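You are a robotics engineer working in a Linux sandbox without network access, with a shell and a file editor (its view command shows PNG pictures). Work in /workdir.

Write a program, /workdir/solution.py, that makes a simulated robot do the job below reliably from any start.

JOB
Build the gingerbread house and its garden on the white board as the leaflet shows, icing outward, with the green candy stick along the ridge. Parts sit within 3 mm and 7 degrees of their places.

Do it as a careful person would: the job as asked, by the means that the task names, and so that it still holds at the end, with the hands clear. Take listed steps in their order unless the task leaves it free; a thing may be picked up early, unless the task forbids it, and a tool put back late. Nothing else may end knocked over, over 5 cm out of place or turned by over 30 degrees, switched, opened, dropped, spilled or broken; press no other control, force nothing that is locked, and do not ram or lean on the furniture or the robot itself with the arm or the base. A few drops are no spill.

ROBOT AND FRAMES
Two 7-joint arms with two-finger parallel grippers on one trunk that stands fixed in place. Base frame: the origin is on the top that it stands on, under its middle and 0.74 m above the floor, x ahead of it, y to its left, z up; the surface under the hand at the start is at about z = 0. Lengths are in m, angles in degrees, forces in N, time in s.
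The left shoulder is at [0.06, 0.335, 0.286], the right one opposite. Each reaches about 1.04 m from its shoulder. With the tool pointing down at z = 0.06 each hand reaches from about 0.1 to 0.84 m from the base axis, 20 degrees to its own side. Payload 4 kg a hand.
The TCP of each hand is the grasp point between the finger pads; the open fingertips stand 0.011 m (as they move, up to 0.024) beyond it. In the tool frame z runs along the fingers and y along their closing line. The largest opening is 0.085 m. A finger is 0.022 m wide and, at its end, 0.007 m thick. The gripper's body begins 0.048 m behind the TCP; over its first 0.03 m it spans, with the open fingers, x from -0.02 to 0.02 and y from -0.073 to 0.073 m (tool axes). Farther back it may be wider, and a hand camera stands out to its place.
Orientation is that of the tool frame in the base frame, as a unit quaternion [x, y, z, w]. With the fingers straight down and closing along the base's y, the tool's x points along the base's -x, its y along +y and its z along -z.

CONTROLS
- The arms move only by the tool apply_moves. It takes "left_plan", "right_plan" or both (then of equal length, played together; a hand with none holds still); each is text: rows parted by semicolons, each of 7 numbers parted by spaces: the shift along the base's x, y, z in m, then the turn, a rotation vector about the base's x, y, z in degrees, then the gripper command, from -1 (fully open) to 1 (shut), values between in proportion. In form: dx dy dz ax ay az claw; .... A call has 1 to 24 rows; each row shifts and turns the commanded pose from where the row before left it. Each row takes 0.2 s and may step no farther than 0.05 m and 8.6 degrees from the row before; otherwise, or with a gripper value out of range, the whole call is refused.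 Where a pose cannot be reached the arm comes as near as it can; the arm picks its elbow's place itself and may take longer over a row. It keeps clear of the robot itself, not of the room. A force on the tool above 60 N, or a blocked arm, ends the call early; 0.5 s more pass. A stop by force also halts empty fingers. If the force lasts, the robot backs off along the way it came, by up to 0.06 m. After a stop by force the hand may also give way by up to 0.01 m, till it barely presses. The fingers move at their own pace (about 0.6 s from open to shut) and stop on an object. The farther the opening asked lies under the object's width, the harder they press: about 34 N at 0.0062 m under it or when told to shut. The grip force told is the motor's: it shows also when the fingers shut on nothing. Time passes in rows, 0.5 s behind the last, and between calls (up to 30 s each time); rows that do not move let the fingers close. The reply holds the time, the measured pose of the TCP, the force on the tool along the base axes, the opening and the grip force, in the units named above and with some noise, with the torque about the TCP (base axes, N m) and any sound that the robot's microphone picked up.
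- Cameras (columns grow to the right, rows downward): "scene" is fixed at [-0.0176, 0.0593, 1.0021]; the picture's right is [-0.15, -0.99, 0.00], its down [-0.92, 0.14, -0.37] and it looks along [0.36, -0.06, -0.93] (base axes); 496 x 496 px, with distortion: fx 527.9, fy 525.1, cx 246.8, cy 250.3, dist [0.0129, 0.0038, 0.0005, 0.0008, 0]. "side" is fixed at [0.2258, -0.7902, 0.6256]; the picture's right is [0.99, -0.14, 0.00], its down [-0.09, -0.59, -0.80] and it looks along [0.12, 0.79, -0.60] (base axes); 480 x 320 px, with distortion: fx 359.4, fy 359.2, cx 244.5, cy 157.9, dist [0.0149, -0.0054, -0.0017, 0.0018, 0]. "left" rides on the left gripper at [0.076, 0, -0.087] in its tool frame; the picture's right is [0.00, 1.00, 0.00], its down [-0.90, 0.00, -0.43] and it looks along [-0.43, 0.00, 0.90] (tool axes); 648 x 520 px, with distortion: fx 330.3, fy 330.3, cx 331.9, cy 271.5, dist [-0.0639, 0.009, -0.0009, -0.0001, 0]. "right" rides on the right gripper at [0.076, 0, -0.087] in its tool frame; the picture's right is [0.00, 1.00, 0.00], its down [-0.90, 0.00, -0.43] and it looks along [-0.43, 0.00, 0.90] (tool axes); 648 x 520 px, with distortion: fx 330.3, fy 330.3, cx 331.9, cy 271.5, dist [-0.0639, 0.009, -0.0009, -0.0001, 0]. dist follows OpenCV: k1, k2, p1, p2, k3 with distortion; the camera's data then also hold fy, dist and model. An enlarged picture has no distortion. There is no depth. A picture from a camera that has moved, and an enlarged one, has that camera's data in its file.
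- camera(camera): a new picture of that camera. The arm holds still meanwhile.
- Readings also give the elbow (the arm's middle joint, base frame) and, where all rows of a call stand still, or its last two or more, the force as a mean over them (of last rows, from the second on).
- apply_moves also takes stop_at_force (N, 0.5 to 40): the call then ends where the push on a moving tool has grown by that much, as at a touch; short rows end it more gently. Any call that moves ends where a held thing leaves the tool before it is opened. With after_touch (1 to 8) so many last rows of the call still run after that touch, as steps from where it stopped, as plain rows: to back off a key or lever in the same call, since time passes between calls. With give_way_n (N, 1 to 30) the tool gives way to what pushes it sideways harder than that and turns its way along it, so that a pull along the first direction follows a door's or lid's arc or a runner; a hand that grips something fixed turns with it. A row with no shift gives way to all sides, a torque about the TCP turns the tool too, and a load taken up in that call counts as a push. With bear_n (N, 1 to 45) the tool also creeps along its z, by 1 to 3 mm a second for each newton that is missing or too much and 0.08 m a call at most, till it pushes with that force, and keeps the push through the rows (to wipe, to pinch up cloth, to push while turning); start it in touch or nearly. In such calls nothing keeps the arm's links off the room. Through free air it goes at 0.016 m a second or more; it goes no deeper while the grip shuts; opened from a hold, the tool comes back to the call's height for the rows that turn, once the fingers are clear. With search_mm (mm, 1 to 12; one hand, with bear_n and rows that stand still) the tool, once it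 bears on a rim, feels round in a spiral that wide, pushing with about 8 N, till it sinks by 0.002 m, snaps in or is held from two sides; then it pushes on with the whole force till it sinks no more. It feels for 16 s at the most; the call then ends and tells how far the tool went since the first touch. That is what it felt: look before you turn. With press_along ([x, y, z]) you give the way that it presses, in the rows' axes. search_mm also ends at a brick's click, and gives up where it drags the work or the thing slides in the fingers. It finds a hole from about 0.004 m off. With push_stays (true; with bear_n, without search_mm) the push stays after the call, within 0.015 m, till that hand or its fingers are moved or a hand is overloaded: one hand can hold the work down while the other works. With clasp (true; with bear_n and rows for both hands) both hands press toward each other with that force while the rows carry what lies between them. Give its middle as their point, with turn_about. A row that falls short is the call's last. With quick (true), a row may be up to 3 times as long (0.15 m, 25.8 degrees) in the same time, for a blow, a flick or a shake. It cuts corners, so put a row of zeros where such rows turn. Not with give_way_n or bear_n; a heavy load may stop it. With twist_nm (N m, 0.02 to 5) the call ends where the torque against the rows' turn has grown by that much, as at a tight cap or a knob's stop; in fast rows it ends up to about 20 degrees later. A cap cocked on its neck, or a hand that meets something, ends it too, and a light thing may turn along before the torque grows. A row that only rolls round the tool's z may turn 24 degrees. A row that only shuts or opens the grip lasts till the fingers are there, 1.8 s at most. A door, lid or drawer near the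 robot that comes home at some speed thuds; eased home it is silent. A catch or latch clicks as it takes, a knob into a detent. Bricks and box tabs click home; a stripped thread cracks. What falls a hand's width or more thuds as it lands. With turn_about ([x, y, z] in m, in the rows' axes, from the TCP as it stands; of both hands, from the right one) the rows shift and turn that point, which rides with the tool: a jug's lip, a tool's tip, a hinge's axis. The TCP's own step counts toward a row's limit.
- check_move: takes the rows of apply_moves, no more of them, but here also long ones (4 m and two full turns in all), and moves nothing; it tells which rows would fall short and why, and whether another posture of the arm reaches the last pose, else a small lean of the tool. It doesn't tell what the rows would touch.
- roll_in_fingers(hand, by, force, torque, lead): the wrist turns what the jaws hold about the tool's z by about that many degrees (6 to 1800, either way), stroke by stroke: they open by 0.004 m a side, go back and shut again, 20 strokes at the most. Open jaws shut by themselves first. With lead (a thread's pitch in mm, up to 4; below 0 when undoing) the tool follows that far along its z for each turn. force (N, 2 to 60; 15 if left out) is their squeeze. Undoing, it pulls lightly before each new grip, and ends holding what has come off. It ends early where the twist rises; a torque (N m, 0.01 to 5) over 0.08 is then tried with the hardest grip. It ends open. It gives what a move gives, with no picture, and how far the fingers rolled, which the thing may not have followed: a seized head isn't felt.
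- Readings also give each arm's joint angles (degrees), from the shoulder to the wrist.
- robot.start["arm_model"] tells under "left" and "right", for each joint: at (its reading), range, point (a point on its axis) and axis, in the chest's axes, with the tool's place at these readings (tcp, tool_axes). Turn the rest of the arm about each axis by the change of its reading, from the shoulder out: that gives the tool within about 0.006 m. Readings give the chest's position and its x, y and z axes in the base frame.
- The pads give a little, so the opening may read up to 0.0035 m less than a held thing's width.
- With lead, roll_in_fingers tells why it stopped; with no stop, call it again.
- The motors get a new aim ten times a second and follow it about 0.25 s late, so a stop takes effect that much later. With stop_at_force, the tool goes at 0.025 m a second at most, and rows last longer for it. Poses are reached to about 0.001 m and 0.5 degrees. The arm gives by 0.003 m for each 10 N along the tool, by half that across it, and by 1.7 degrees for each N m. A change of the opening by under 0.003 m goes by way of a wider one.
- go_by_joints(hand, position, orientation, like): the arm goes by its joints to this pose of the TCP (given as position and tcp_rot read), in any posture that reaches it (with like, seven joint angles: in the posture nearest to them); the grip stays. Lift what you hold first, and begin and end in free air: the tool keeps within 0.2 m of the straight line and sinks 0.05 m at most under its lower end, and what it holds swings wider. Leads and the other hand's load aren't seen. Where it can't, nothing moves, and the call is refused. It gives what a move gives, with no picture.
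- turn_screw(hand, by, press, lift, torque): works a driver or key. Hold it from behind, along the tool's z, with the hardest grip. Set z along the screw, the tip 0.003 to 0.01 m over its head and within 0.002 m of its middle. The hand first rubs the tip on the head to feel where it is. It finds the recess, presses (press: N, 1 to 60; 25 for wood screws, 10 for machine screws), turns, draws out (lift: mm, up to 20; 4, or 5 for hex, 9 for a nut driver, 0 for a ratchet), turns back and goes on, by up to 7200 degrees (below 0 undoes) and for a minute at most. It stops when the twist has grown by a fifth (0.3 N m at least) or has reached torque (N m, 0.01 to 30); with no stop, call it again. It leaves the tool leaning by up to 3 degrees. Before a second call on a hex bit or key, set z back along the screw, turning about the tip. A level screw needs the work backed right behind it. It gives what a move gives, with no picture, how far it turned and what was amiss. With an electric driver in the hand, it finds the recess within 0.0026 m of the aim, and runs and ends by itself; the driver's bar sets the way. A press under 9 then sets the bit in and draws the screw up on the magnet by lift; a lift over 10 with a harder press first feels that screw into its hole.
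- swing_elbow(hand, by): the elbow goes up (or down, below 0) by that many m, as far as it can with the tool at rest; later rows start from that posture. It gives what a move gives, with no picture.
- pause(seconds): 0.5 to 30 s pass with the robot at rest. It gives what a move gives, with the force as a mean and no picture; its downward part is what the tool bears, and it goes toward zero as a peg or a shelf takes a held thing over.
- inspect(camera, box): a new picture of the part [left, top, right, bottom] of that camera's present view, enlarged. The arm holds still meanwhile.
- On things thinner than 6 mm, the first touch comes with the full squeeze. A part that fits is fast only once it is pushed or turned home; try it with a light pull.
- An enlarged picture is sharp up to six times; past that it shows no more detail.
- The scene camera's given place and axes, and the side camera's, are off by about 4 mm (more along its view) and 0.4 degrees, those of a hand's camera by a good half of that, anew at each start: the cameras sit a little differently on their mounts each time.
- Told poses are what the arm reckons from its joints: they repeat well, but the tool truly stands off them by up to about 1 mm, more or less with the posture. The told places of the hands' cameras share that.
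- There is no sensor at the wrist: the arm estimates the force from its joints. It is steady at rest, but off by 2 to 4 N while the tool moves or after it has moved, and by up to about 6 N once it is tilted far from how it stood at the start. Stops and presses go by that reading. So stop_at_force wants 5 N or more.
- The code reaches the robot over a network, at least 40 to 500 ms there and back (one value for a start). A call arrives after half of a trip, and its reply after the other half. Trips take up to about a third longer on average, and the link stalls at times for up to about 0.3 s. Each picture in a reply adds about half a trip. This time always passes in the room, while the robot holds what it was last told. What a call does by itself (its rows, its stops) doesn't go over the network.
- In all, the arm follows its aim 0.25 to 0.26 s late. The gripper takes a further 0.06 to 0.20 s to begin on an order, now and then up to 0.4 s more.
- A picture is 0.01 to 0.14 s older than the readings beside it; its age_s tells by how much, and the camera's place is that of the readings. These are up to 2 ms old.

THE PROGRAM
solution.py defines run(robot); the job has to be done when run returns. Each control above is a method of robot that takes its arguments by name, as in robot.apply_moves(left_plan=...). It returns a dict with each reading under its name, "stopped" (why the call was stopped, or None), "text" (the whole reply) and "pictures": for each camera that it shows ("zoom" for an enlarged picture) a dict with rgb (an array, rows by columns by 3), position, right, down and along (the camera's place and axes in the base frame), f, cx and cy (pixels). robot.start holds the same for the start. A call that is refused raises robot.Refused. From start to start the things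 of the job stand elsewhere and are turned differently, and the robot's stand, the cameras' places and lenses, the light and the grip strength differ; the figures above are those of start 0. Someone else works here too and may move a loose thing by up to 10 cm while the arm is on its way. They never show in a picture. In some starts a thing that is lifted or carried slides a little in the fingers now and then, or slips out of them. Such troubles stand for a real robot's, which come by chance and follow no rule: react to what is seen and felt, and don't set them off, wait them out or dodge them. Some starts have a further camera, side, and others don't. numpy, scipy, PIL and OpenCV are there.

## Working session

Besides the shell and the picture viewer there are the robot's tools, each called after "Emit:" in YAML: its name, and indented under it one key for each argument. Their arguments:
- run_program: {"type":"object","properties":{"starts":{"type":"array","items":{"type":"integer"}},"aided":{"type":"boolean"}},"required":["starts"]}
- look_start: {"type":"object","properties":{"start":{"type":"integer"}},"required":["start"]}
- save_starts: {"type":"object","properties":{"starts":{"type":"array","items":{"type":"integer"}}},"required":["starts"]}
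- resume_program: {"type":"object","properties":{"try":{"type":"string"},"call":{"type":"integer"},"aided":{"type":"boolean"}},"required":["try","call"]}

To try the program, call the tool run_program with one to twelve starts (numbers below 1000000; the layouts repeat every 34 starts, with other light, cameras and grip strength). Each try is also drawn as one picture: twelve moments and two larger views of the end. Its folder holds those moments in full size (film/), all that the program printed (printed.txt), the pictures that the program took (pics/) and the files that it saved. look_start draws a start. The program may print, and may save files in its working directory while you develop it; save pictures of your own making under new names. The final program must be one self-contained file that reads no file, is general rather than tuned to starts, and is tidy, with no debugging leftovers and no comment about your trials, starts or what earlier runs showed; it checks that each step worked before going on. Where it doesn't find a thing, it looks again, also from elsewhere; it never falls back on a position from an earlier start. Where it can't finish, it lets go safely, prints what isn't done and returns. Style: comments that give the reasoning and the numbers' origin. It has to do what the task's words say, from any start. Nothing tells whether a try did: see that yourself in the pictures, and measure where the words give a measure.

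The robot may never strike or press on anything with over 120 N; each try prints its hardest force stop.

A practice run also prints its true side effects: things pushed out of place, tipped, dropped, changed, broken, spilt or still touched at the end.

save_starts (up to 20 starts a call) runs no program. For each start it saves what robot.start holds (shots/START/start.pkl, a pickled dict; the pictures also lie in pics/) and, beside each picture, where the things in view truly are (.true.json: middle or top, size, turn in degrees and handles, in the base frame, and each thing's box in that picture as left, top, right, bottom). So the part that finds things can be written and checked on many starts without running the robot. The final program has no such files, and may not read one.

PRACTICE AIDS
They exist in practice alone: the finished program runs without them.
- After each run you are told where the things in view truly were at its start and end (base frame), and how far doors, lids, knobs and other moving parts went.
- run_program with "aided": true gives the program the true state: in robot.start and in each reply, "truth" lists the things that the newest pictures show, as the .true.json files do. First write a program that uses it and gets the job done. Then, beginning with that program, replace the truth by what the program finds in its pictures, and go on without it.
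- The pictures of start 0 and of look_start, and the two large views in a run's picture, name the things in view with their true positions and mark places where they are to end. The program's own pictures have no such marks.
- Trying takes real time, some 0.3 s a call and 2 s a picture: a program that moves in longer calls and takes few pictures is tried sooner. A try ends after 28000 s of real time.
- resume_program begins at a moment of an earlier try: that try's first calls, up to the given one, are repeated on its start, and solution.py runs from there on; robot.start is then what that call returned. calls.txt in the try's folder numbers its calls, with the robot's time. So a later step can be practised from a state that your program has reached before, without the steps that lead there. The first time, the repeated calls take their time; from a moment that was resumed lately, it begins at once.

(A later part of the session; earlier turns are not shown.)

```bash
cd /workdir; awk '$1>=92 && $1<=275' runs/041_start408/out.txt | cut -c1-190
```

```text
  96   201 f34   line [0 0 0] [-0.  -0.3 -0.3]
  98   205 f34  in 0.0 [-0.2  0.1 -0.   0.  -0.  -0.1]
  98   205 f35  held 1.0 137 0.7 0.1 False
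 101   209 f36   refit board 1.0 1042 [-0.   0.2  0.2  0.1  0.3 -0. ]
 101   209 f37   refit window gable 1.0 177 [ 0.1 -0.1  0.   0.   0.   0.1]
 101   209 f37  verify 1 [ 0.1 -0.1  0.   0.   0.   0.1]
 101   209 f37  verify 1 [ 0.1 -0.1  0.   0.   0.   0.1]
 101   209 f37 plan door gable 0.6 [('leave', 'left', 'door gable')] 6.6 [ 0.  0. -1.] [ 0.  0. 76.]
 105   214 f38   refit large rack 1.0 1075 [-0.5  0.1 -0.8  0.   0.1 -0. ]
 105   214 f39   refit large rack 1.0 1066 [ 0.4 -0.2  1.   0.  -0.1 -0. ]
 105   214 f40   refit door gable 0.84 252 [-0.5  0.4  0.   0.3 -0.   0.6]
 107   219 f40  at [-0.8  0.5  0.3  0.2 -0.1 -0.4]
 108   220 f40  grip 6.6 6.2 6.8 6.3
 110   222 f41   refit door gable 0.43 186 [ 2.8  0.1  1.2 -0.   1.6  0. ]
 110   222 f41 !! door gable: it slipped out of the fingers
 116   232 f41 over board 0.98 0.98 [1. 1.]
 116   232 f41 over large rack 0.86 0.86 [2. 0.]
 116   232 f41 over small rack 0.83 0.83 [1. 0.]
 116   232 f41 over leaflet 1.0 1.0 [1. 0.]
 117   232 f41  strays [((0.9), array([372., 283.,  15.])), ((2.2), array([499., 602.,  15.])), (1.2, array([362., 271.,  87.]))]
 124   252 f42   refit large rack 0.87 1400 [-0.5 -0.3 -1.2 -0.2 -0.   0.1]
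 124   252 f43   refit large rack 0.72 1325 [-0.9  0.9 -0.   0.1  0.  -0.1]
 124   252 f43  tries door gable []
 124   252 f67  tries door gable [ 0.1  -0.73 -0.23  0.12  0.24 -0.51 -0.24 -0.24 -0.04 -0.29 -0.13 -0.02]
 124   252 f67  made out door gable 0.24 [335. 223.  34.] [-0.17  0.84  0.51]
 130   268 f68   refit large rack 0.93 1417 [-0.7  0.2 -0.7 -0.1 -0.1  0.1]
 130   268 f69   refit large rack 0.86 1441 [-0.7  1.4  0.1  0.1 -0.1 -0. ]
 130   268 f73  tries door gable [0.88 0.88]
 130   268 f99  tries door gable [ 0.61  0.27  0.27 -0.18  0.37  0.16  0.62  0.62  0.58  0.2  -0.48 -0.41 -0.1 ]
 130   268 f159  tries door gable [-0.33 -0.1  -0.06  0.    0.19 -0.06  0.01 -0.09 -0.18  0.03 -0.    0.06 -0.5   0.05  0.17  0.02 -0.08 -0.23  0.12  0.06 -0.18  0.14 -0.71 -0.17  0.07 -0.2 
 130   268 f159  made out door gable 0.91 [358. 270.  12.] [-0.    0.04  1.  ]
 130   268 f159 plan door gable 0.3 [('leave', 'left', 'door gable')] 6.6 [ 0.  0. -1.] [ 0.  0. 76.]
 134   292 f160   refit large rack 1.0 1093 [-0.5  0.2 -1.  -0.  -0.1  0. ]
 134   292 f161   refit large rack 1.0 1076 [ 0.4 -0.2  0.9  0.  -0.   0. ]
 134   292 f162   refit door gable 0.76 259 [ 0.4 -0.1  0.1  0.3 -0.3  0.6]
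 136   298 f162  at [-0.4 -0.   0.1  0.3 -0.1  0.1]
 137   299 f162  grip 6.6 6.2 5.5 1.1
 139   301 f162  grip 6.6 6.2 5.9 0.1
 141   304 f162  grip 6.6 6.2 5.9 0.1
 143   306 f162  grip 6.6 6.2 5.9 0.1
 145   308 f162  grip 6.6 6.2 5.9 0.0
 147   310 f162  grip 6.6 6.2 6.4 0.1
 149   314 f162 !! door gable: the fingers closed to 6.4 mm
 155   324 f162 over board 0.98 0.98 [1. 1.]
 155   324 f162 over large rack 0.81 0.81 [2. 0.]
 155   324 f162 over small rack 0.82 0.83 [1. 0.]
 155   324 f162 over leaflet 1.0 1.0 [1. 0.]
 155   324 f162 plan door gable 0.4 [('leave', 'left', 'door gable')] 6.6 [ 0.  0. -1.] [ 0.  0. 76.]
 158   334 f163   refit large rack 0.94 1164 [-1.6 -1.2 -0.6 -0.1  0.4 -0. ]
 158   334 f164   refit large rack 0.99 1116 [ 0.4  0.1  1.1 -0.2  0.  -0. ]
 158   334 f165   refit door gable 0.73 268 [ 0.4  0.2  0.   0.3 -0.2  0. ]
 160   339 f165  at [ 0.2 -0.2  0.5  0.1  0.1  0.2]
 161   340 f165  grip 6.6 6.2 6.8 0.0
 163   343 f165  grip 6.6 6.2 5.5 1.7
 165   345 f165  grip 6.6 6.2 5.9 0.0
 167   348 f165  grip 6.6 6.2 5.9 0.1
 169   350 f165  grip 6.6 6.2 5.9 0.1
 171   352 f165  grip 6.6 6.2 5.9 0.1
 173   355 f165 !! door gable: the fingers closed to 5.9 mm
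 178   362 f165 over board 0.98 0.98 [1. 1.]
 178   362 f165 over large rack 0.81 0.82 [2. 1.]
 178   362 f165 over small rack 0.82 0.82 [1. 0.]
 178   362 f165 over leaflet 1.0 1.0 [1. 0.]
 178   362 f165 plan door gable 0.8 [('leave', 'left', 'door gable')] 6.6 [ 0.26  0.   -0.97] [ 2.  0. 76.]
 181   372 f166   refit large rack 0.98 1082 [-0.6  0.4 -1.4  0.1 -0.1  0. ]
 181   372 f167   refit large rack 0.99 1061 [ 0.6 -0.1  1.5 -0.1 -0.   0. ]
 181   372 f168   refit door gable 0.79 294 [-0.2 -1.1 -0.3 -0.2  0.1 -0.3]
 183   377 f168  at [-0.4 -0.1  0.2  0.  -0.1 -0.1]
 184   378 f168  grip 6.6 6.2 5.9 0.1
 186   380 f168  grip 6.6 6.2 6.4 0.0
 188   383 f168  grip 6.6 6.2 6.8 0.0
 190   385 f168  grip 6.6 6.2 5.9 1.4
 192   387 f168  grip 6.6 6.2 5.9 0.1
 194   390 f168  grip 6.6 6.2 5.9 0.0
 196   393 f168 !! door gable: the fingers closed to 5.9 mm
 201   400 f168 over board 0.98 0.98 [1. 1.]
 201   400 f168 over large rack 0.8 0.79 [2. 0.]
 201   400 f168 over small rack 0.82 0.83 [1. 0.]
 201   400 f168 over leaflet 1.0 1.0 [1. 0.]
 201   400 f168 plan door gable 0.8 [('leave', 'left', 'door gable')] 6.6 [ 0.26  0.   -0.97] [ 2.  0. 76.]
 205   412 f169   refit large rack 1.0 1159 [ 1.2  1.6 -1.2  0.2 -0.  -0.1]
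 205   412 f170   refit large rack 1.0 1159 [ 0.2 -0.2  0.7 -0.  -0.1  0. ]
 205   412 f171   refit door gable 0.74 231 [0.4 1.8 0.1 1.4 0.1 1.9]
 207   418 f171  at [ 0.5  0.5 -0.7  0.1  0.2  0.3]
 208   419 f171  grip 6.6 6.2 5.9 0.0
 210   421 f171  grip 6.6 6.2 5.9 0.1
 212   423 f171  grip 6.6 6.2 6.4 0.0
 214   426 f171  grip 6.6 6.2 6.8 0.0
 216   428 f171  grip 6.6 6.2 5.5 0.7
 218   430 f171  grip 6.6 6.2 5.9 0.0
 220   434 f171 !! door gable: the fingers closed to 5.9 mm
 226   444 f171 over board 0.98 0.98 [1. 1.]
 226   444 f171 over large rack 0.79 0.79 [2. 0.]
 226   444 f171 over small rack 0.82 0.82 [1. 0.]
 226   444 f171 over leaflet 1.0 1.0 [1. 0.]
 226   444 f171 plan door gable 0.8 [('leave', 'right', 'door gable')] 6.6 [ 0.  0. -1.] [ 0.  0. 76.]
 232   462 f172   refit large rack 1.0 1075 [-0.1 -1.  -0.3 -0.1  0.2  0.1]
 232   462 f173   refit large rack 1.0 1086 [ 0.3 -0.2  1.1  0.1 -0.1 -0. ]
 232   462 f174   refit door gable 0.86 248 [-0.5  0.8 -0.1 -0.3 -0.  -0.1]
 234   468 f174  at [ 0.  -0.4  0.2  0.   0.1 -0.1]
 235   469 f174  grip 6.6 6.2 6.8 0.1
 237   471 f174  grip 6.6 6.2 5.5 0.5
 239   474 f174  grip 6.6 6.2 5.9 0.1
 241   476 f174  grip 6.6 6.2 5.9 0.1
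 243   479 f174  grip 6.6 6.2 5.9 0.1
 245   481 f174  grip 6.6 6.2 5.9 0.0
 247   484 f174 !! door gable: the fingers closed to 5.9 mm
 254   499 f174 over board 0.98 0.98 [1. 1.]
 254   499 f174 over large rack 0.82 0.82 [2. 0.]
 254   499 f174 over small rack 0.83 0.83 [1. 0.]
 254   499 f174 over leaflet 1.0 1.0 [1. 0.]
 254   499 f174 plan door gable 0.8 [('leave', 'right', 'door gable')] 6.6 [ 0.  0. -1.] [ 0.  0. 76.]
 259   517 f175   refit large rack 0.96 1072 [-0.5 -0.  -0.7  0.   0.2 -0.1]
 259   517 f176   refit large rack 0.96 1070 [ 0.3  0.1  0.9 -0.1 -0.   0. ]
 259   517 f177   refit door gable 0.91 264 [ 1.5 -1.4  0.2 -0.6 -0.4 -1.2]
 261   523 f177  at [ 0.8 -0.3 -0.1  0.1 -0.1 -0.3]
 262   524 f177  grip 6.6 6.2 5.9 0.2
 264   526 f177  grip 6.6 6.2 6.4 0.0
 266   529 f177  grip 6.6 6.2 6.4 0.1
 268   531 f177  grip 6.6 6.2 5.5 2.3
 273   537 f178   fingers [  0.93 158.51]
 273   537 f179   refit door gable 0.92 815 [ 2.7  0.7 -0.1 -0.2  1.2  0.1]
 273   537 f180   refit door gable 1.0 807 [ 2.7  0.8  0.2 -0.5  1.3 -0.1]
 273   537 f181   refit door gable 0.99 803 [-0.   0.6  0.2 -0.4  0.  -0.1]
 273   537 f182   refit door gable 0.93 802 [-0.1  0.5  0.2 -0.1 -0.1  0.2]
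 273   537 f183   refit door gable 0.9 823 [-0.1  0.3  0.9 -0.1 -0.1  0.1]
 273   537 f183  measured [ 1.6  0.7  0.7 -0.3  1.1  0.2]
 273   537 f183 plan door gable 0.3 [('leave', 'right', 'door gable')] 5.5 [-0.02  0.01 -1.  ] [-1.  1. 76.]
```

```bash
cd /workdir; grep -A14 -E "^(108|109|110) " runs/041_start408/log.txt | grep -E "^[0-9]+ |left_gripper|left_grasp|stop|left_position" | cut -c1-160; cat runs/0{38,40,41}_*/out.txt | grep " grip 6.6 6.2" | awk '{w=$7; f=$8; b=(f<1.1)?"0":(f<2.2)?"1":(f<4)?"2":(f<5)?"4":(f<6)?"5":(f<7.5)?"6":(f<15)?"8":"15"; c[w" "b]++} END{for(k in c) print k, c[k]}' | sort -n
```

```text
108 apply_moves {'left_plan': '0.00000 0.00000 0.00000 0.00000 0.00000 0.00000 0.85412'}
left_position: [0.3605, 0.27, 0.1099]
left_gripper_width: 0.0068
left_grasp_force: 6.3
109 apply_moves {'left_plan': '0.00001 -0.00002 0.00471 0.00000 0.00000 0.00000 0.85412;0.00001 -0.00002 0.00471 0.00000 0.00000 0.00000 0.85412;0.00001 -0.0000
left_position: [0.3616, 0.2703, 0.1336]
left_gripper_width: 0.0068
left_grasp_force: 0.0
110 camera {'camera': 'left'}
111 check_move {'left_plan': '0.00000 0.00000 0.07000 0.00000 0.00000 0.00000 0.85412'}
112 apply_moves {'left_plan': '0.00000 0.00000 0.01750 0.00000 0.00000 0.00000 0.85412;0.00000 0.00000 0.01750 0.00000 0.00000 0.00000 0.85412;0.00000 0.00000 0
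left_position: [0.3609, 0.2704, 0.2046]
left_gripper_width: 0.0068
left_grasp_force: 0.1
5.5 0 2
5.5 1 2
5.5 2 1
5.6 15 1
5.9 0 19
5.9 1 1
6.0 2 1
6.1 15 2
6.3 15 1
6.4 0 7
6.5 15 3
6.6 1 6
6.6 2 14
6.7 0 12
6.7 1 44
6.7 2 118
6.7 4 39
6.7 5 10
6.8 0 18
6.8 1 70
6.8 2 139
6.8 4 26
6.8 5 2
6.8 6 1
6.9 0 2
6.9 1 5
6.9 2 21
6.9 4 7
6.9 5 2
6.9 6 1
7.0 0 6
7.1 0 11
7.2 0 15
7.2 1 1
7.2 2 2
7.3 0 15
7.3 2 1
```

```bash
cd /workdir; cat src/h_plan.py
```

```text
# ---------------------------------------------------------------- planning

HANDS_APART = 12
BACK = 60  # the fingers come in, and leave, straight along their own axis over this distance


class Arm:
    """What is known of one arm: its model, its last readings and what it holds."""

    def __init__(self, name, start):
        chest = pose(np.array(start["chest axes"]).T, 1000 * np.array(start["chest position"]))
        self.name, self.chain, self.load = name, Chain(start["arm_model"][name], chest), None
        self.mount_error, self.bias, self.pictures = np.eye(4), np.zeros(3), 0
        self.claw, self.held_width, self.held_grip = -1.0, 0.0, 0.0
        self.read(start)
        self.trail = [self.q]  # the postures by which it came; they lead back out of a tight corner
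        x, y, z = self.chain.shoulder
        self.column = [span((x, y, 0), (x, y, z), 50), span((x, y, z), (x, y, z), 68)]
        # Parked, the hand hangs on the far side of its shoulder, above everything on the table.
        out = flat(x, y, 100 * np.sign(y)) @ shift(280, 0, 450)
        postures, _ = self.chain.postures(np.array([out @ turn(z=a) @ DOWN for a in range(0, 360, 10)]), (0,))
        self.parked = postures[np.abs(postures[:, [0, 2, 4, 6]]).sum(1).argmin()]

    def read(self, reply):
        def value(key):
            return np.array(reply[f"{self.name}_{key}"], float)
        self.T = pose(Rotation.from_quat(value("tcp_rot")).as_matrix(), 1000 * value("position") + self.bias)
        self.q, self.width, self.force = value("joint angles"), 1000 * float(value("gripper_width")), value("ft_force")
        self.grip = float(value("grasp_force"))

    def follow(self, camera):
        """The told TCP and the told camera can disagree by 2 mm. All is measured by the camera, so that counts."""
        tool, self.pictures = camera @ inv(HAND_CAMERA), self.pictures + 1
        self.bias += (tool - self.T)[:3, 3] / min(self.pictures, 4)
        self.T = tool

    def is_parked(self):
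        return near(self.T, self.chain.forward(self.parked)[0][0], 20, 10)

    def resting(self):
        """Its posture while the other arm works. The robot picks the elbow's place itself, so that is read if it can be."""
        return self.q if self.is_parked() else self.parked

    def body(self, q, width, load=None):
        """The solids of the gripper, its load and the two long links, and their poses in each posture."""
        T, points, axes = self.chain.forward(q)
        hand = gripper_boxes(width) + (load.boxes(load.local) if load else [])
        links = [span((0, -20, -self.chain.upper + 170), (0, 20, 0), 60), span((0, -12, 0), (0, 12, self.chain.fore), 55)]
        solids = Solids(hand + links)
        elbows = np.tile(np.eye(4), (len(T), 2, 1, 1))
        along = unit(np.diff(points[:, [1, 3, 5]], axis=1))
        hinge = np.broadcast_to(axes[:, 3:4], along.shape)
        elbows[..., :3, :] = np.stack([np.cross(hinge, along), hinge, along, np.broadcast_to(points[:, 3:4], along.shape)], 3)
        return solids, np.concatenate([T[:, None] @ solids.T[:-2], elbows @ solids.T[-2:]], 1)

    def boxes(self, q, margin=20):
        """The arm as the other one has to see it; the robot itself keeps some 20 mm between the two."""
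        solids, frames = self.body(q, self.width, self.load)
        return list(zip(frames[0], solids.half, solids.radius + margin))

    def spheres(self):
        """Balls along the arm, to tell where it hides the table from a camera."""
        points = self.chain.forward(self.q)[1][0]
        joints = [points[1] * (1, 1, 0), points[1], points[3], points[5], apply(self.T, vec(0, 0, -40))]
        return [(centre, 62) for a, b in zip(joints, joints[1:]) for centre in np.linspace(a, b, 14)]

    def gaps(self, q, fixed, width, load=None):
        solids, frames = self.body(q, width, load)
        return solids.gaps(frames, fixed)

    def easiest(self, tools, count):
        """Up to count postures for each of the tool poses, with the number of the pose that each reaches."""
        q, index = self.chain.postures(tools)
        order = np.lexsort((self.strain(q), index))
        order = order[np.arange(len(order)) - np.searchsorted(index[order], index[order]) < count]
        q, fine = self.chain.refine(q[order], tools[index[order]])
        fine &= self.chain.slack(q) > 5
        return q[fine], index[order][fine]

    def strain(self, q):
        """A cost for postures near a joint's limit, with the wrist straight or behind the post, or the elbow low."""
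        _, points, _ = self.chain.forward(q)
        hinge = unit(np.cross(points[:, 3] - points[:, 1], points[:, 5] - points[:, 1]))
        twisted = (np.abs(q[:, [0, 2, 4]]).max(1) - 110).clip(0) / 30 + (60 - points[:, 5, 0]).clip(0) / 100
        return ((20 - self.chain.slack(q)).clip(0) ** 2 / 100 + (25 - np.abs(q[:, 5])).clip(0) / 12
                + hinge[:, 2] ** 2 + twisted)


def travel(a, b):
    """A cost for going from posture a to posture b."""
    return (np.abs(a - b) * (1, 1, 1, 1, 1, 1, 0.5)).max(-1) / 250


class Stop:
    """One arm at one pose T of a part, with its postures before and after. There it takes the part,
    offers it to the other arm, or leaves it at a seat: in the pose place on the seat's base, by this release."""

    def __init__(self, task, arm, grasp, T, cost, before, after, seat=None):
        self.task, self.arm, self.grasp, self.T, self.seat = task, arm, grasp, T, seat
        self.place = self.release = None
        self.cost, self.before, self.after = cost, before, after


def joined(picks, plans):
    """Puts each pick before the best of the plans that begin with the same arm and grasp.

    A plan is a cost and a list of stops. The result is sorted, the cheapest first.
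    """
    groups, found = {}, []
    for cost, stops in plans:
        groups.setdefault((stops[0].arm, stops[0].grasp), []).append((cost, stops[0].before, stops))
    groups = {key: [np.array(column) for column in list(zip(*group))[:2]] + [group] for key, group in groups.items()}
    for pick in picks:
        if (pick.arm, pick.grasp) in groups:
            costs, befores, group = groups[pick.arm, pick.grasp]
            costs = costs + travel(pick.after, befores) + pick.cost + pick.grasp.cost + travel(pick.arm.q, pick.before)
            found.append((costs.min(), [pick] + group[costs.argmin()][2]))
    return sorted(found, key=lambda plan: plan[0])


class Room:
    """The two arms, the things on the table and the parts of the kit."""

    def __init__(self, start):
        self.arms = [Arm(name, start) for name in HANDS]
        self.things, self.parts = {}, []
        # What the hands' cameras see of the robot behind the things.
        self.backdrop = Shape().tube([(-15, 0), (-110, 680)], 25, "room").block((-70, -27, 0), (73, 27, 105), "room")
        for arm in self.arms:
            self.backdrop.tube([(0, 0), (0, 330)], 48, "room", shift(*arm.chain.shoulder[:2]))
        self.backdrop.finish()
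        # Until the things on the table are found, they could be anywhere; the leaflet is the highest.
        self.unknown = [span((-200, -900, 0), (1100, 900, 270))]
        self.setbacks = []  # tool poses at which an arm has failed; they are liked less from then on
        self.dead_ends = []  # stops to which no free way was found, while one plan is being looked for

    def other(self, arm):
        return self.arms[arm is self.arms[0]]

    def on(self, base):
        return [part for part in self.parts if part.base is base]

    def bases(self):
        return [thing for thing in self.things.values() if thing.kind != "leaflet"]

    def known(self):
        return list(self.things.values()) + [part for part in self.parts if not part.lost]

    def furniture(self, *without):
        things = [t for t in self.known() if t not in without and t.base not in self.arms]
        robot = POST + self.arms[0].column + self.arms[1].column
        return [TABLE] + robot + self.unknown + [box for thing in things for box in thing.boxes()]

    def frame(self, seat):
        return self.things[seat.base].T if seat.base else np.eye(4)

    def way_out(self, seat):
        """The straight step that frees a part from this seat, or from wherever it lies."""
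        return -(seat.depth + HOVER) * self.frame(seat)[:3, :3] @ seat.way if seat else vec(0, 0, HOVER + 5)

    def stops(self, task, part, poses, choices, seat):
        """All ways to take a part from these poses, or to leave it there, with one of these grasps."""
        fixed, found = Solids(self.furniture(part)), []
        outs = [shift(*d) for d in np.linspace(0, self.way_out(seat), 4)]
        backs = [shift(z=-d) for d in (0, 6, 15, 30, BACK)]
        pairs = list(itertools.product(choices, poses))
        tools = np.array([T @ grasp.T for grasp, T in pairs])
        gaps = np.empty(len(pairs))
        for width in {grasp.width for grasp in choices}:
            these = np.flatnonzero([grasp.width == width for grasp, _ in pairs])
            opening = pairs[these[0]][0].opening(task == "take")
            # The open fingers end where the shut ones will, and come back as they shut.
            sweeps = ((width, outs @ tools[these, None]), (opening, tools[these, None] @ backs))
            each = [(Solids(gripper_boxes(w)), T.reshape(-1, 1, 4, 4)) for w, T in sweeps]
            gaps[these] = np.hstack([s.gaps(T @ s.T, fixed, 7.0).reshape(len(these), -1) for s, T in each]).min(1)
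        free = np.flatnonzero(gaps > 0.5)
        for arm in self.arms if len(free) else ():
            q, index = arm.easiest(tools[free], 3)
            index = free[index]
            (out, fine_out), (back, fine_back) = (arm.chain.refine(q, T, 5) for T in
                                                  (outs[-1] @ tools[index], tools[index] @ backs[-1]))
            ends = (back, q, out)
            costs = np.max([arm.strain(e) for e in ends], 0) + (4 - gaps[index]).clip(0) ** 2 / 12 + (7 - gaps[index]) / 8
            fine = fine_out & fine_back & (np.min([arm.chain.slack(e) for e in ends], 0) > 5) & (costs < 5)
            # The gripper was tried above; here it is the links' turn, and the other arm's.
            others = Solids(self.other(arm).boxes(self.other(arm).resting()))
            for e in ends:
                if fine.any():
                    solids, frames = arm.body(e[fine], 20)
                    links = Solids(list(zip(solids.T, solids.half, solids.radius))[-2:])
                    fine[fine] = np.minimum(links.gaps(frames[:, -2:], fixed), solids.gaps(frames, others)) > 0
            for T in (T for who, T in self.setbacks if who is arm):
                costs += 2 * (np.abs((tools[index] - T)[:, :3] * (100, 100, 100, 1)).max((1, 2)) < 15)
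            before, after = (back, out) if task == "take" else (out, back)
            found += [Stop(task, arm, *pairs[index[k]], costs[k], before[k], after[k], seat) for k in np.flatnonzero(fine)]
        return [stop for stop in found if self.promising(stop)]

    def promising(self, stop):
        """Whether the stop differs from all dead ends: by its arm, its place, or by 30 degrees in a joint."""
        return not any(stop.arm is end.arm and near(stop.T, end.T, 30, 180) and np.abs(stop.before - end.before).max() < 30
                       for end in self.dead_ends)

    def picks(self, part, T, choices, seat):
        poses = [T]
        if part.kind in ROUND:
            poses = spun(T, 12) if abs(T[2, 2]) > 0.7 else [level(T) @ turn(z=roll) for roll in (0, 20, -20)]
        return self.stops("take", part, poses, choices, seat)

    def placings(self, part, seat, poses, choices):
        """Plans that consist of leaving the held part at the seat."""
        found = []
        for k, release in enumerate(seat.releases):
            over = self.frame(seat) @ release
            for stop in self.stops("leave", part, [over @ T for T in poses], choices, seat):
                stop.release, stop.place = release, inv(over) @ stop.T
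                found.append((stop.cost + 1.5 * k, [stop]))
        return found

    def free_spots(self, part):
        """A spot of the table before each arm that is well clear of everything."""
        spots = np.array([shift(x, y, 0) for x, y, _ in grid(range(150, 520, 40), range(-520, 521, 40), [0])])
        room = Solids([span((0, 0, 0), (0, 0, 100))]).gaps(spots @ shift(z=50), Solids(self.furniture(part)[1:]), 150.0)
        return [spots[np.argmax(room - np.linalg.norm(spots[:, :2, 3] - (300, y), axis=1) / 4)] for y in (200, -200)]

    def spare_seats(self, part):
        """Where a part can wait to be taken anew: in a free opening or, if it is candy or has fallen, on the table."""
        seats = openings_for(part.kind)
        for spot in self.free_spots(part) if part.kind in LYING or part.astray else ():
            poses = [T @ lying for T in spun(spot, 8) for lying in LYING.get(part.kind, FLAT)]
            seats.append(Seat("the table", part.kind, poses, 0, releases=[shift(z=2)], base=None))
        own = Solids(part.boxes(np.eye(4)))
        for seat in seats:
            others = Solids(self.furniture(part, self.things.get(seat.base))[1:])
            seat.poses = [T for T in seat.poses if own.gaps(self.frame(seat) @ T @ own.T, others)[0] > 8]
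        return [seat for seat in seats if seat.poses]

    def openings_near(self, part, centre):
        """The seats, with their poses, in which the part would stand near this point."""
        seats = [seat for seats in STEPS for seat in seats if seat.kind == part.kind] + openings_for(part.kind)
        return [(seat, T) for seat in seats for T in seat.poses[:1 if part.kind in ROUND and seat.hole else None]
                if np.linalg.norm(apply(self.frame(seat) @ T, part.shape.middle) - centre) < 40]

    def regrasps(self, part, plans, choices):
        """Plans that leave the held part at a spare seat, from where one of the given plans takes it on."""
        found, needed = [], list({stops[0].grasp: None for _, stops in plans})
        for seat in self.spare_seats(part) if plans else ():
            for T in seat.poses[:1] if part.kind in ROUND and seat.base else seat.poses:
                for rest, stops in joined(self.picks(part, self.frame(seat) @ T, needed, seat), plans)[:1]:
                    poses = seat.poses if part.kind in ROUND and seat.base else [T]
                    rest += 3 if seat.base == "board" else 1 if seat.base or part.kind in LYING else 4
                    found += [(cost + rest, first + stops) for cost, first in self.placings(part, seat, poses, choices)]
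        return found

    def handovers(self, part, giver, grasp, plans):
        """Plans in which the other hand takes the part out of this one, in free air before the robot."""
        taker, found = self.other(giver), []
        plans = [plan for plan in plans if plan[1][0].arm is taker]
        best = {}
        for cost, stops in plans:
            best[stops[0].grasp] = min(best.get(stops[0].grasp, np.inf), cost + stops[0].grasp.cost)
        giving = Solids([(grasp.T @ T, half, radius) for T, half, radius in gripper_boxes(grasp.opening(False))])
        fixed = Solids(self.furniture(part))
        for second in sorted(best, key=best.get):
            taking = Solids(gripper_boxes(second.opening(True)))
            ways = np.array([second.T @ shift(z=-d) for d in (0, 20, BACK)])
            if taking.gaps(ways[:, None] @ taking.T, giving).min() < HANDS_APART:
                continue
            # Each wrist is on its own arm's side; the pair can still turn about the line between the two.
            across = unit(second.T[:3, 2] - grasp.T[:3, 2]) * np.sign(giver.chain.shoulder[1])
            ahead = unit(np.cross(across, vec(0.3, 0.5, 0.8)))
            pair = inv(pose(np.c_[ahead, across, np.cross(ahead, across)], part.shape.middle))
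            poses = np.array([flat(x, 0, yaw, 320) @ turn(y=pitch) @ pair
                              for x, yaw, pitch in grid((300, 400), (0, 30, -30), range(0, 360, 30))])
            (gives, i), (takes, j) = giver.easiest(poses @ grasp.T, 1), taker.easiest(poses @ second.T, 1)
            both, i, j = np.intersect1d(i, j, return_indices=True)
            gives, takes, poses = gives[i], takes[j], poses[both]
            backs, fine = taker.chain.refine(takes, poses @ ways[-1], 5)
            costs = giver.strain(gives) + np.maximum(taker.strain(takes), taker.strain(backs)) + 1
            for k in np.argsort(costs)[:6]:
                solids, frames = giver.body(gives[k], grasp.width)
                obstacles = Solids(self.furniture(part) + list(zip(frames[0], solids.half, solids.radius)))
                if (fine[k] and solids.gaps(frames, fixed)[0] > 25
                        and taker.gaps(np.array([takes[k], backs[k]]), obstacles, second.width).min() > HANDS_APART):
                    offer = Stop("offer", giver, grasp, poses[k], 0, gives[k], gives[k])
                    take = Stop("take", taker, second, poses[k], costs[k], backs[k], takes[k])
                    found += [(cost, [offer] + stops) for cost, stops in joined([take], plans)]
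                    break
            if len(found) == 3:
                break
        return found

    def plans(self, part, seat):
        """Ever longer plans that bring the part to the seat, as lists with the cheapest first."""
        choices = GRASPS[part.kind]
        if part.base in self.arms:
            arm, held = part.base, Grasp(inv(part.local), part.base.held_width, 0)
            starts, first = [Stop("hold", arm, held, part.T, 0, arm.q, arm.q)], [held]
        else:
            starts = self.picks(part, part.T, choices + RESCUES.get(part.kind, []) * part.astray, part.seat)
            first = list({stop.grasp: None for stop in starts})
        if not starts:
            return
        yield joined(starts, self.placings(part, seat, seat.poses, first))
        ends = self.placings(part, seat, seat.poses, choices)
        yield joined(starts, self.regrasps(part, ends, first))
        ends += self.regrasps(part, ends, choices)
        best = {(s.arm, s.grasp): None for s in sorted(starts, key=lambda s: s.cost + s.grasp.cost)}
        handovers = filter(None, (self.handovers(part, arm, grasp, ends) for arm, grasp in best))
        yield joined(starts, sum(itertools.islice(handovers, 6), []))
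        yield joined(starts, self.regrasps(part, ends, first))

    def passable(self, part, stops):
        """Whether there are free ways from each stop to the next. If not, the stop that is to blame is noted."""
        def free(start, stop, boxes):
            try:
                if stop.task == "take":
                    self.route(stop.arm, start, stop.before, stop.grasp.opening(True), None, boxes + part.boxes(stop.T))
                elif stop.task != "hold":
                    self.route(stop.arm, start, stop.before, stop.grasp.width, Thing(part.kind, inv(stop.grasp.T)), boxes)
                return True
            except Failed:
                return False

        for last, stop in zip([None] + stops, stops):
            arm, other = stop.arm, self.other(stop.arm)
            boxes = self.furniture(part) + other.boxes(last.after if last and last.task == "offer" else other.resting())
            goes_on = last and last.arm is arm
            if not free(last.after if goes_on else arm.parked if last else arm.q, stop, boxes):
                self.dead_ends.append(last if goes_on and free(arm.parked, stop, boxes) else stop)
                return False
        return True

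    def choose(self, parts, seat):
        """The best plan for filling the seat with one of these parts: its cost, the part and the stops.

        A longer plan is only looked for while the shorter ones are awkward. Plans that ran into a dead end
        may have displaced others, so the search is then made once more without those.
        """
        self.dead_ends = []
        for _ in range(2):
            options, searches = [], [(part, self.plans(part, seat)) for part in parts]
            for limit in (4, 7, 10, np.inf):
                options += [(cost, part, stops) for part, search in searches for cost, stops in next(search, [])]
                options.sort(key=lambda option: option[0])
                while options and options[0][0] < limit and len(self.dead_ends) < 40:
                    cost, part, stops = options.pop(0)
                    if all(map(self.promising, stops)) and self.passable(part, stops):
                        return cost, part, stops
            if not self.dead_ends:
                break
        raise NoWay("no arm can take it to its place")

    def order(self, seats):
        """The seats of one step, each with the parts to choose from.

        Of two like parts, the first one can be in the way of the second, so all four ways are tried.
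        """
        pairs = [(seat, [part for part in self.parts if part.kind == seat.kind]) for seat in seats]
        if len(pairs[0][1]) != 2 or any(part.done or part.lost for part in pairs[0][1]) or len(seats) < 2:
            return pairs
        options = []
        for two_seats, parts in itertools.product(*(itertools.permutations(two) for two in (seats[:2], pairs[0][1]))):
            before = parts[0].local, parts[0].base
            try:
                cost = self.choose(parts[:1], two_seats[0])[0]
                parts[0].local, parts[0].base = two_seats[0].poses[0], self.things["board"]
                options.append((cost + self.choose(parts[1:], two_seats[1])[0], two_seats, parts))
            except Failed:
                pass
            parts[0].local, parts[0].base = before
        if options:
            _, two_seats, parts = min(options, key=lambda option: option[0])
            pairs[:2] = (two_seats[0], parts[:1]), (two_seats[1], parts)
        return pairs

    def route(self, arm, start, goal, width, load, boxes):
        """Postures to pass, in straight lines of the joints, on a way from start to goal between the boxes."""
        fixed, ends = Solids(boxes), np.array([start, goal])
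        tools = arm.chain.forward(ends)[0]

        def gaps(q):
            solids, frames = arm.body(q, width, load)
            return solids.distances(frames, fixed)

        # 20 mm of room on the way; less close to an end that has less itself. Under 4 mm, that only goes for
        # the very boxes which are so near to it.
        end_gaps = gaps(ends)
        end_gaps = np.minimum(end_gaps, np.maximum(end_gaps.min(1, keepdims=True), 4))

        def free(a, b):
            q = np.linspace(a, b, int(np.abs(a - b).max() / 1.5) + 3)
            distances = np.linalg.norm(arm.chain.forward(q)[0][:, None, :3, 3] - tools[:, :3, 3], axis=2)
            return (gaps(q) >= np.minimum((end_gaps - 1 + 0.1 * distances[..., None]).min(1), 20)).all()

        lifts = [shift(z=z) @ shift(*(-back * T[:3, 2])) @ T for T in tools
                 for z, back in ((50, 0), (110, 0), (180, 0), (0, 60), (80, 60))]
        q, good = arm.chain.refine(np.repeat(ends, 5, 0), np.array(lifts), 8)
        nodes, random = np.vstack([ends, q[good & (arm.chain.slack(q) > 3)]]), np.random.default_rng(0)
        blocked, passed = set(), set()
        for spread in (0, 20, 40, 60, 90):
            if spread:
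                more = ends[0] + random.random((60, 1)) * (ends[1] - ends[0]) + random.normal(0, spread, (60, 7)) * 0.6
                more = more[(arm.chain.slack(more) > 5) & (arm.chain.forward(more)[0][:, 2, 3] < 550)]
                nodes = np.vstack([nodes, more[arm.gaps(more, fixed, width, load) > 20]]) if len(more) else nodes
            if spread == 40:
                nodes = np.vstack([nodes, arm.parked, arm.trail[-15:]])
            lengths = np.abs(nodes[:, None] - nodes).max(2) + np.linalg.norm(nodes[:, None] - nodes, axis=2) + 10
            for edge in blocked:
                lengths[edge] = lengths[edge[::-1]] = 0
            for _ in range(150):
                before = dijkstra(lengths, indices=1, return_predecessors=True)[1]
                if before[0] < 0:
                    break
                path = [0]
                while path[-1] != 1:
                    path.append(before[path[-1]])
                for edge in zip(path, path[1:]):
                    if edge not in passed and not free(*nodes[list(edge)]):
                        blocked.add(edge)
                        lengths[edge] = lengths[edge[::-1]] = 0
                        break
                    passed.add(edge)
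                else:
                    return nodes[path]
        raise NoWay(f"no free way for the {arm.name} arm")

    def viewpoints(self, arm, points, distance, tilts, liking=None, without=()):
        """Postures from which the hand's camera sees the points past its fingers, with their costs, the best first.

        liking rates the directions of sight from 0 to 1.
        """
        target, other = points.mean(0), self.other(arm)
        back = shift(*-(HAND_CAMERA[:3, 3] + distance * unit(vec(-0.25, 0, 1))))
        tools = np.array([flat(*target[:2], yaw, target[2]) @ turn(y=tilt) @ DOWN @ back
                          for yaw in range(0, 360, 20) for tilt in tilts])
        eyes, posture = (tools @ HAND_CAMERA)[:, :3, 3], other.q if other.load else other.resting()
        # The lines of sight end a little short, so that a thing doesn't hide its own points.
        starts, ends = np.repeat(eyes, len(points), 0), np.tile(points, (len(eyes), 1))
        solids = Solids(self.furniture(*without) + other.boxes(posture, 0))
        hidden = solids.crossed(starts, ends + (300 if self.unknown else 12) * unit(starts - ends))
        merits = (1 - hidden.reshape(len(eyes), -1).mean(1)) * (liking(unit(target - eyes)) if liking else 1)
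        q, index = arm.easiest(tools, 2)
        if not len(q):
            return []
        fine = arm.gaps(q, Solids(self.furniture() + other.boxes(posture)), 60, arm.load) > 25
        costs = arm.strain(q) + travel(arm.q, q) + 6 * (1 - merits[index])
        return [(costs[k], q[k]) for k in np.argsort(costs) if fine[k]]

    def showings(self, arm, camera):
        """Postures in which a fixed camera sees the arm's load and the back of one finger, the best first."""
        eye, tools, other = camera.T[:3, 3], [], self.other(arm)
        for point in grid((250, 350, 450), range(-200, 301, 100), (330, 420)):
            x, y, z = unit(eye - point)
            yaw, rise = np.degrees((np.arctan2(y, x), np.arcsin(z)))
            tools += [flat(*point[:2], yaw + swing - 90, point[2]) @ turn(x=rise - 28) @ turn(y=lean) @ DOWN @ turn(z=flip)
                      for swing, lean, flip in grid((0, 25, -25), (0, 25, -25), (0, 180))]
        points = np.vstack([apply(arm.load.local, arm.load.shape.corners[::9]), (0, 0, finger_tip(arm.width))])
        tools = np.array([T for T in tools if camera.inside(camera.project(apply(T, points)), 20).all()])
        q, index = arm.easiest(tools, 1)
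        fine = arm.gaps(q, Solids(self.furniture() + other.boxes(other.resting())), arm.width, arm.load) > 25
        q, index = q[fine], index[fine]
        solids, frames = arm.body(q, arm.width)
        costs, things = arm.strain(q) + travel(arm.q, q), Solids(self.furniture()[1:])
        for k, T in enumerate(tools[index]):
            # Nothing should hide the load, and the plain table should be behind it.
            body, shown = Solids([box for box in zip(frames[k], solids.half, solids.radius) if box[2] > 1]), apply(T, points)
            costs[k] += 8 * body.crossed(np.tile(eye, (len(points), 1)), shown).mean()
            costs[k] += 3 * things.crossed(shown, camera.on_level(camera.project(shown), 0)).mean()
        return q[np.argsort(costs)]


def level(T):
    """The same lying round part, rolled about its axis so that its x points upward."""
    y = unit(np.cross(T[:3, 2], (0, 0, 1)))
    return pose(np.c_[np.cross(y, T[:3, 2]), y, T[:3, 2]], T[:3, 3])
```

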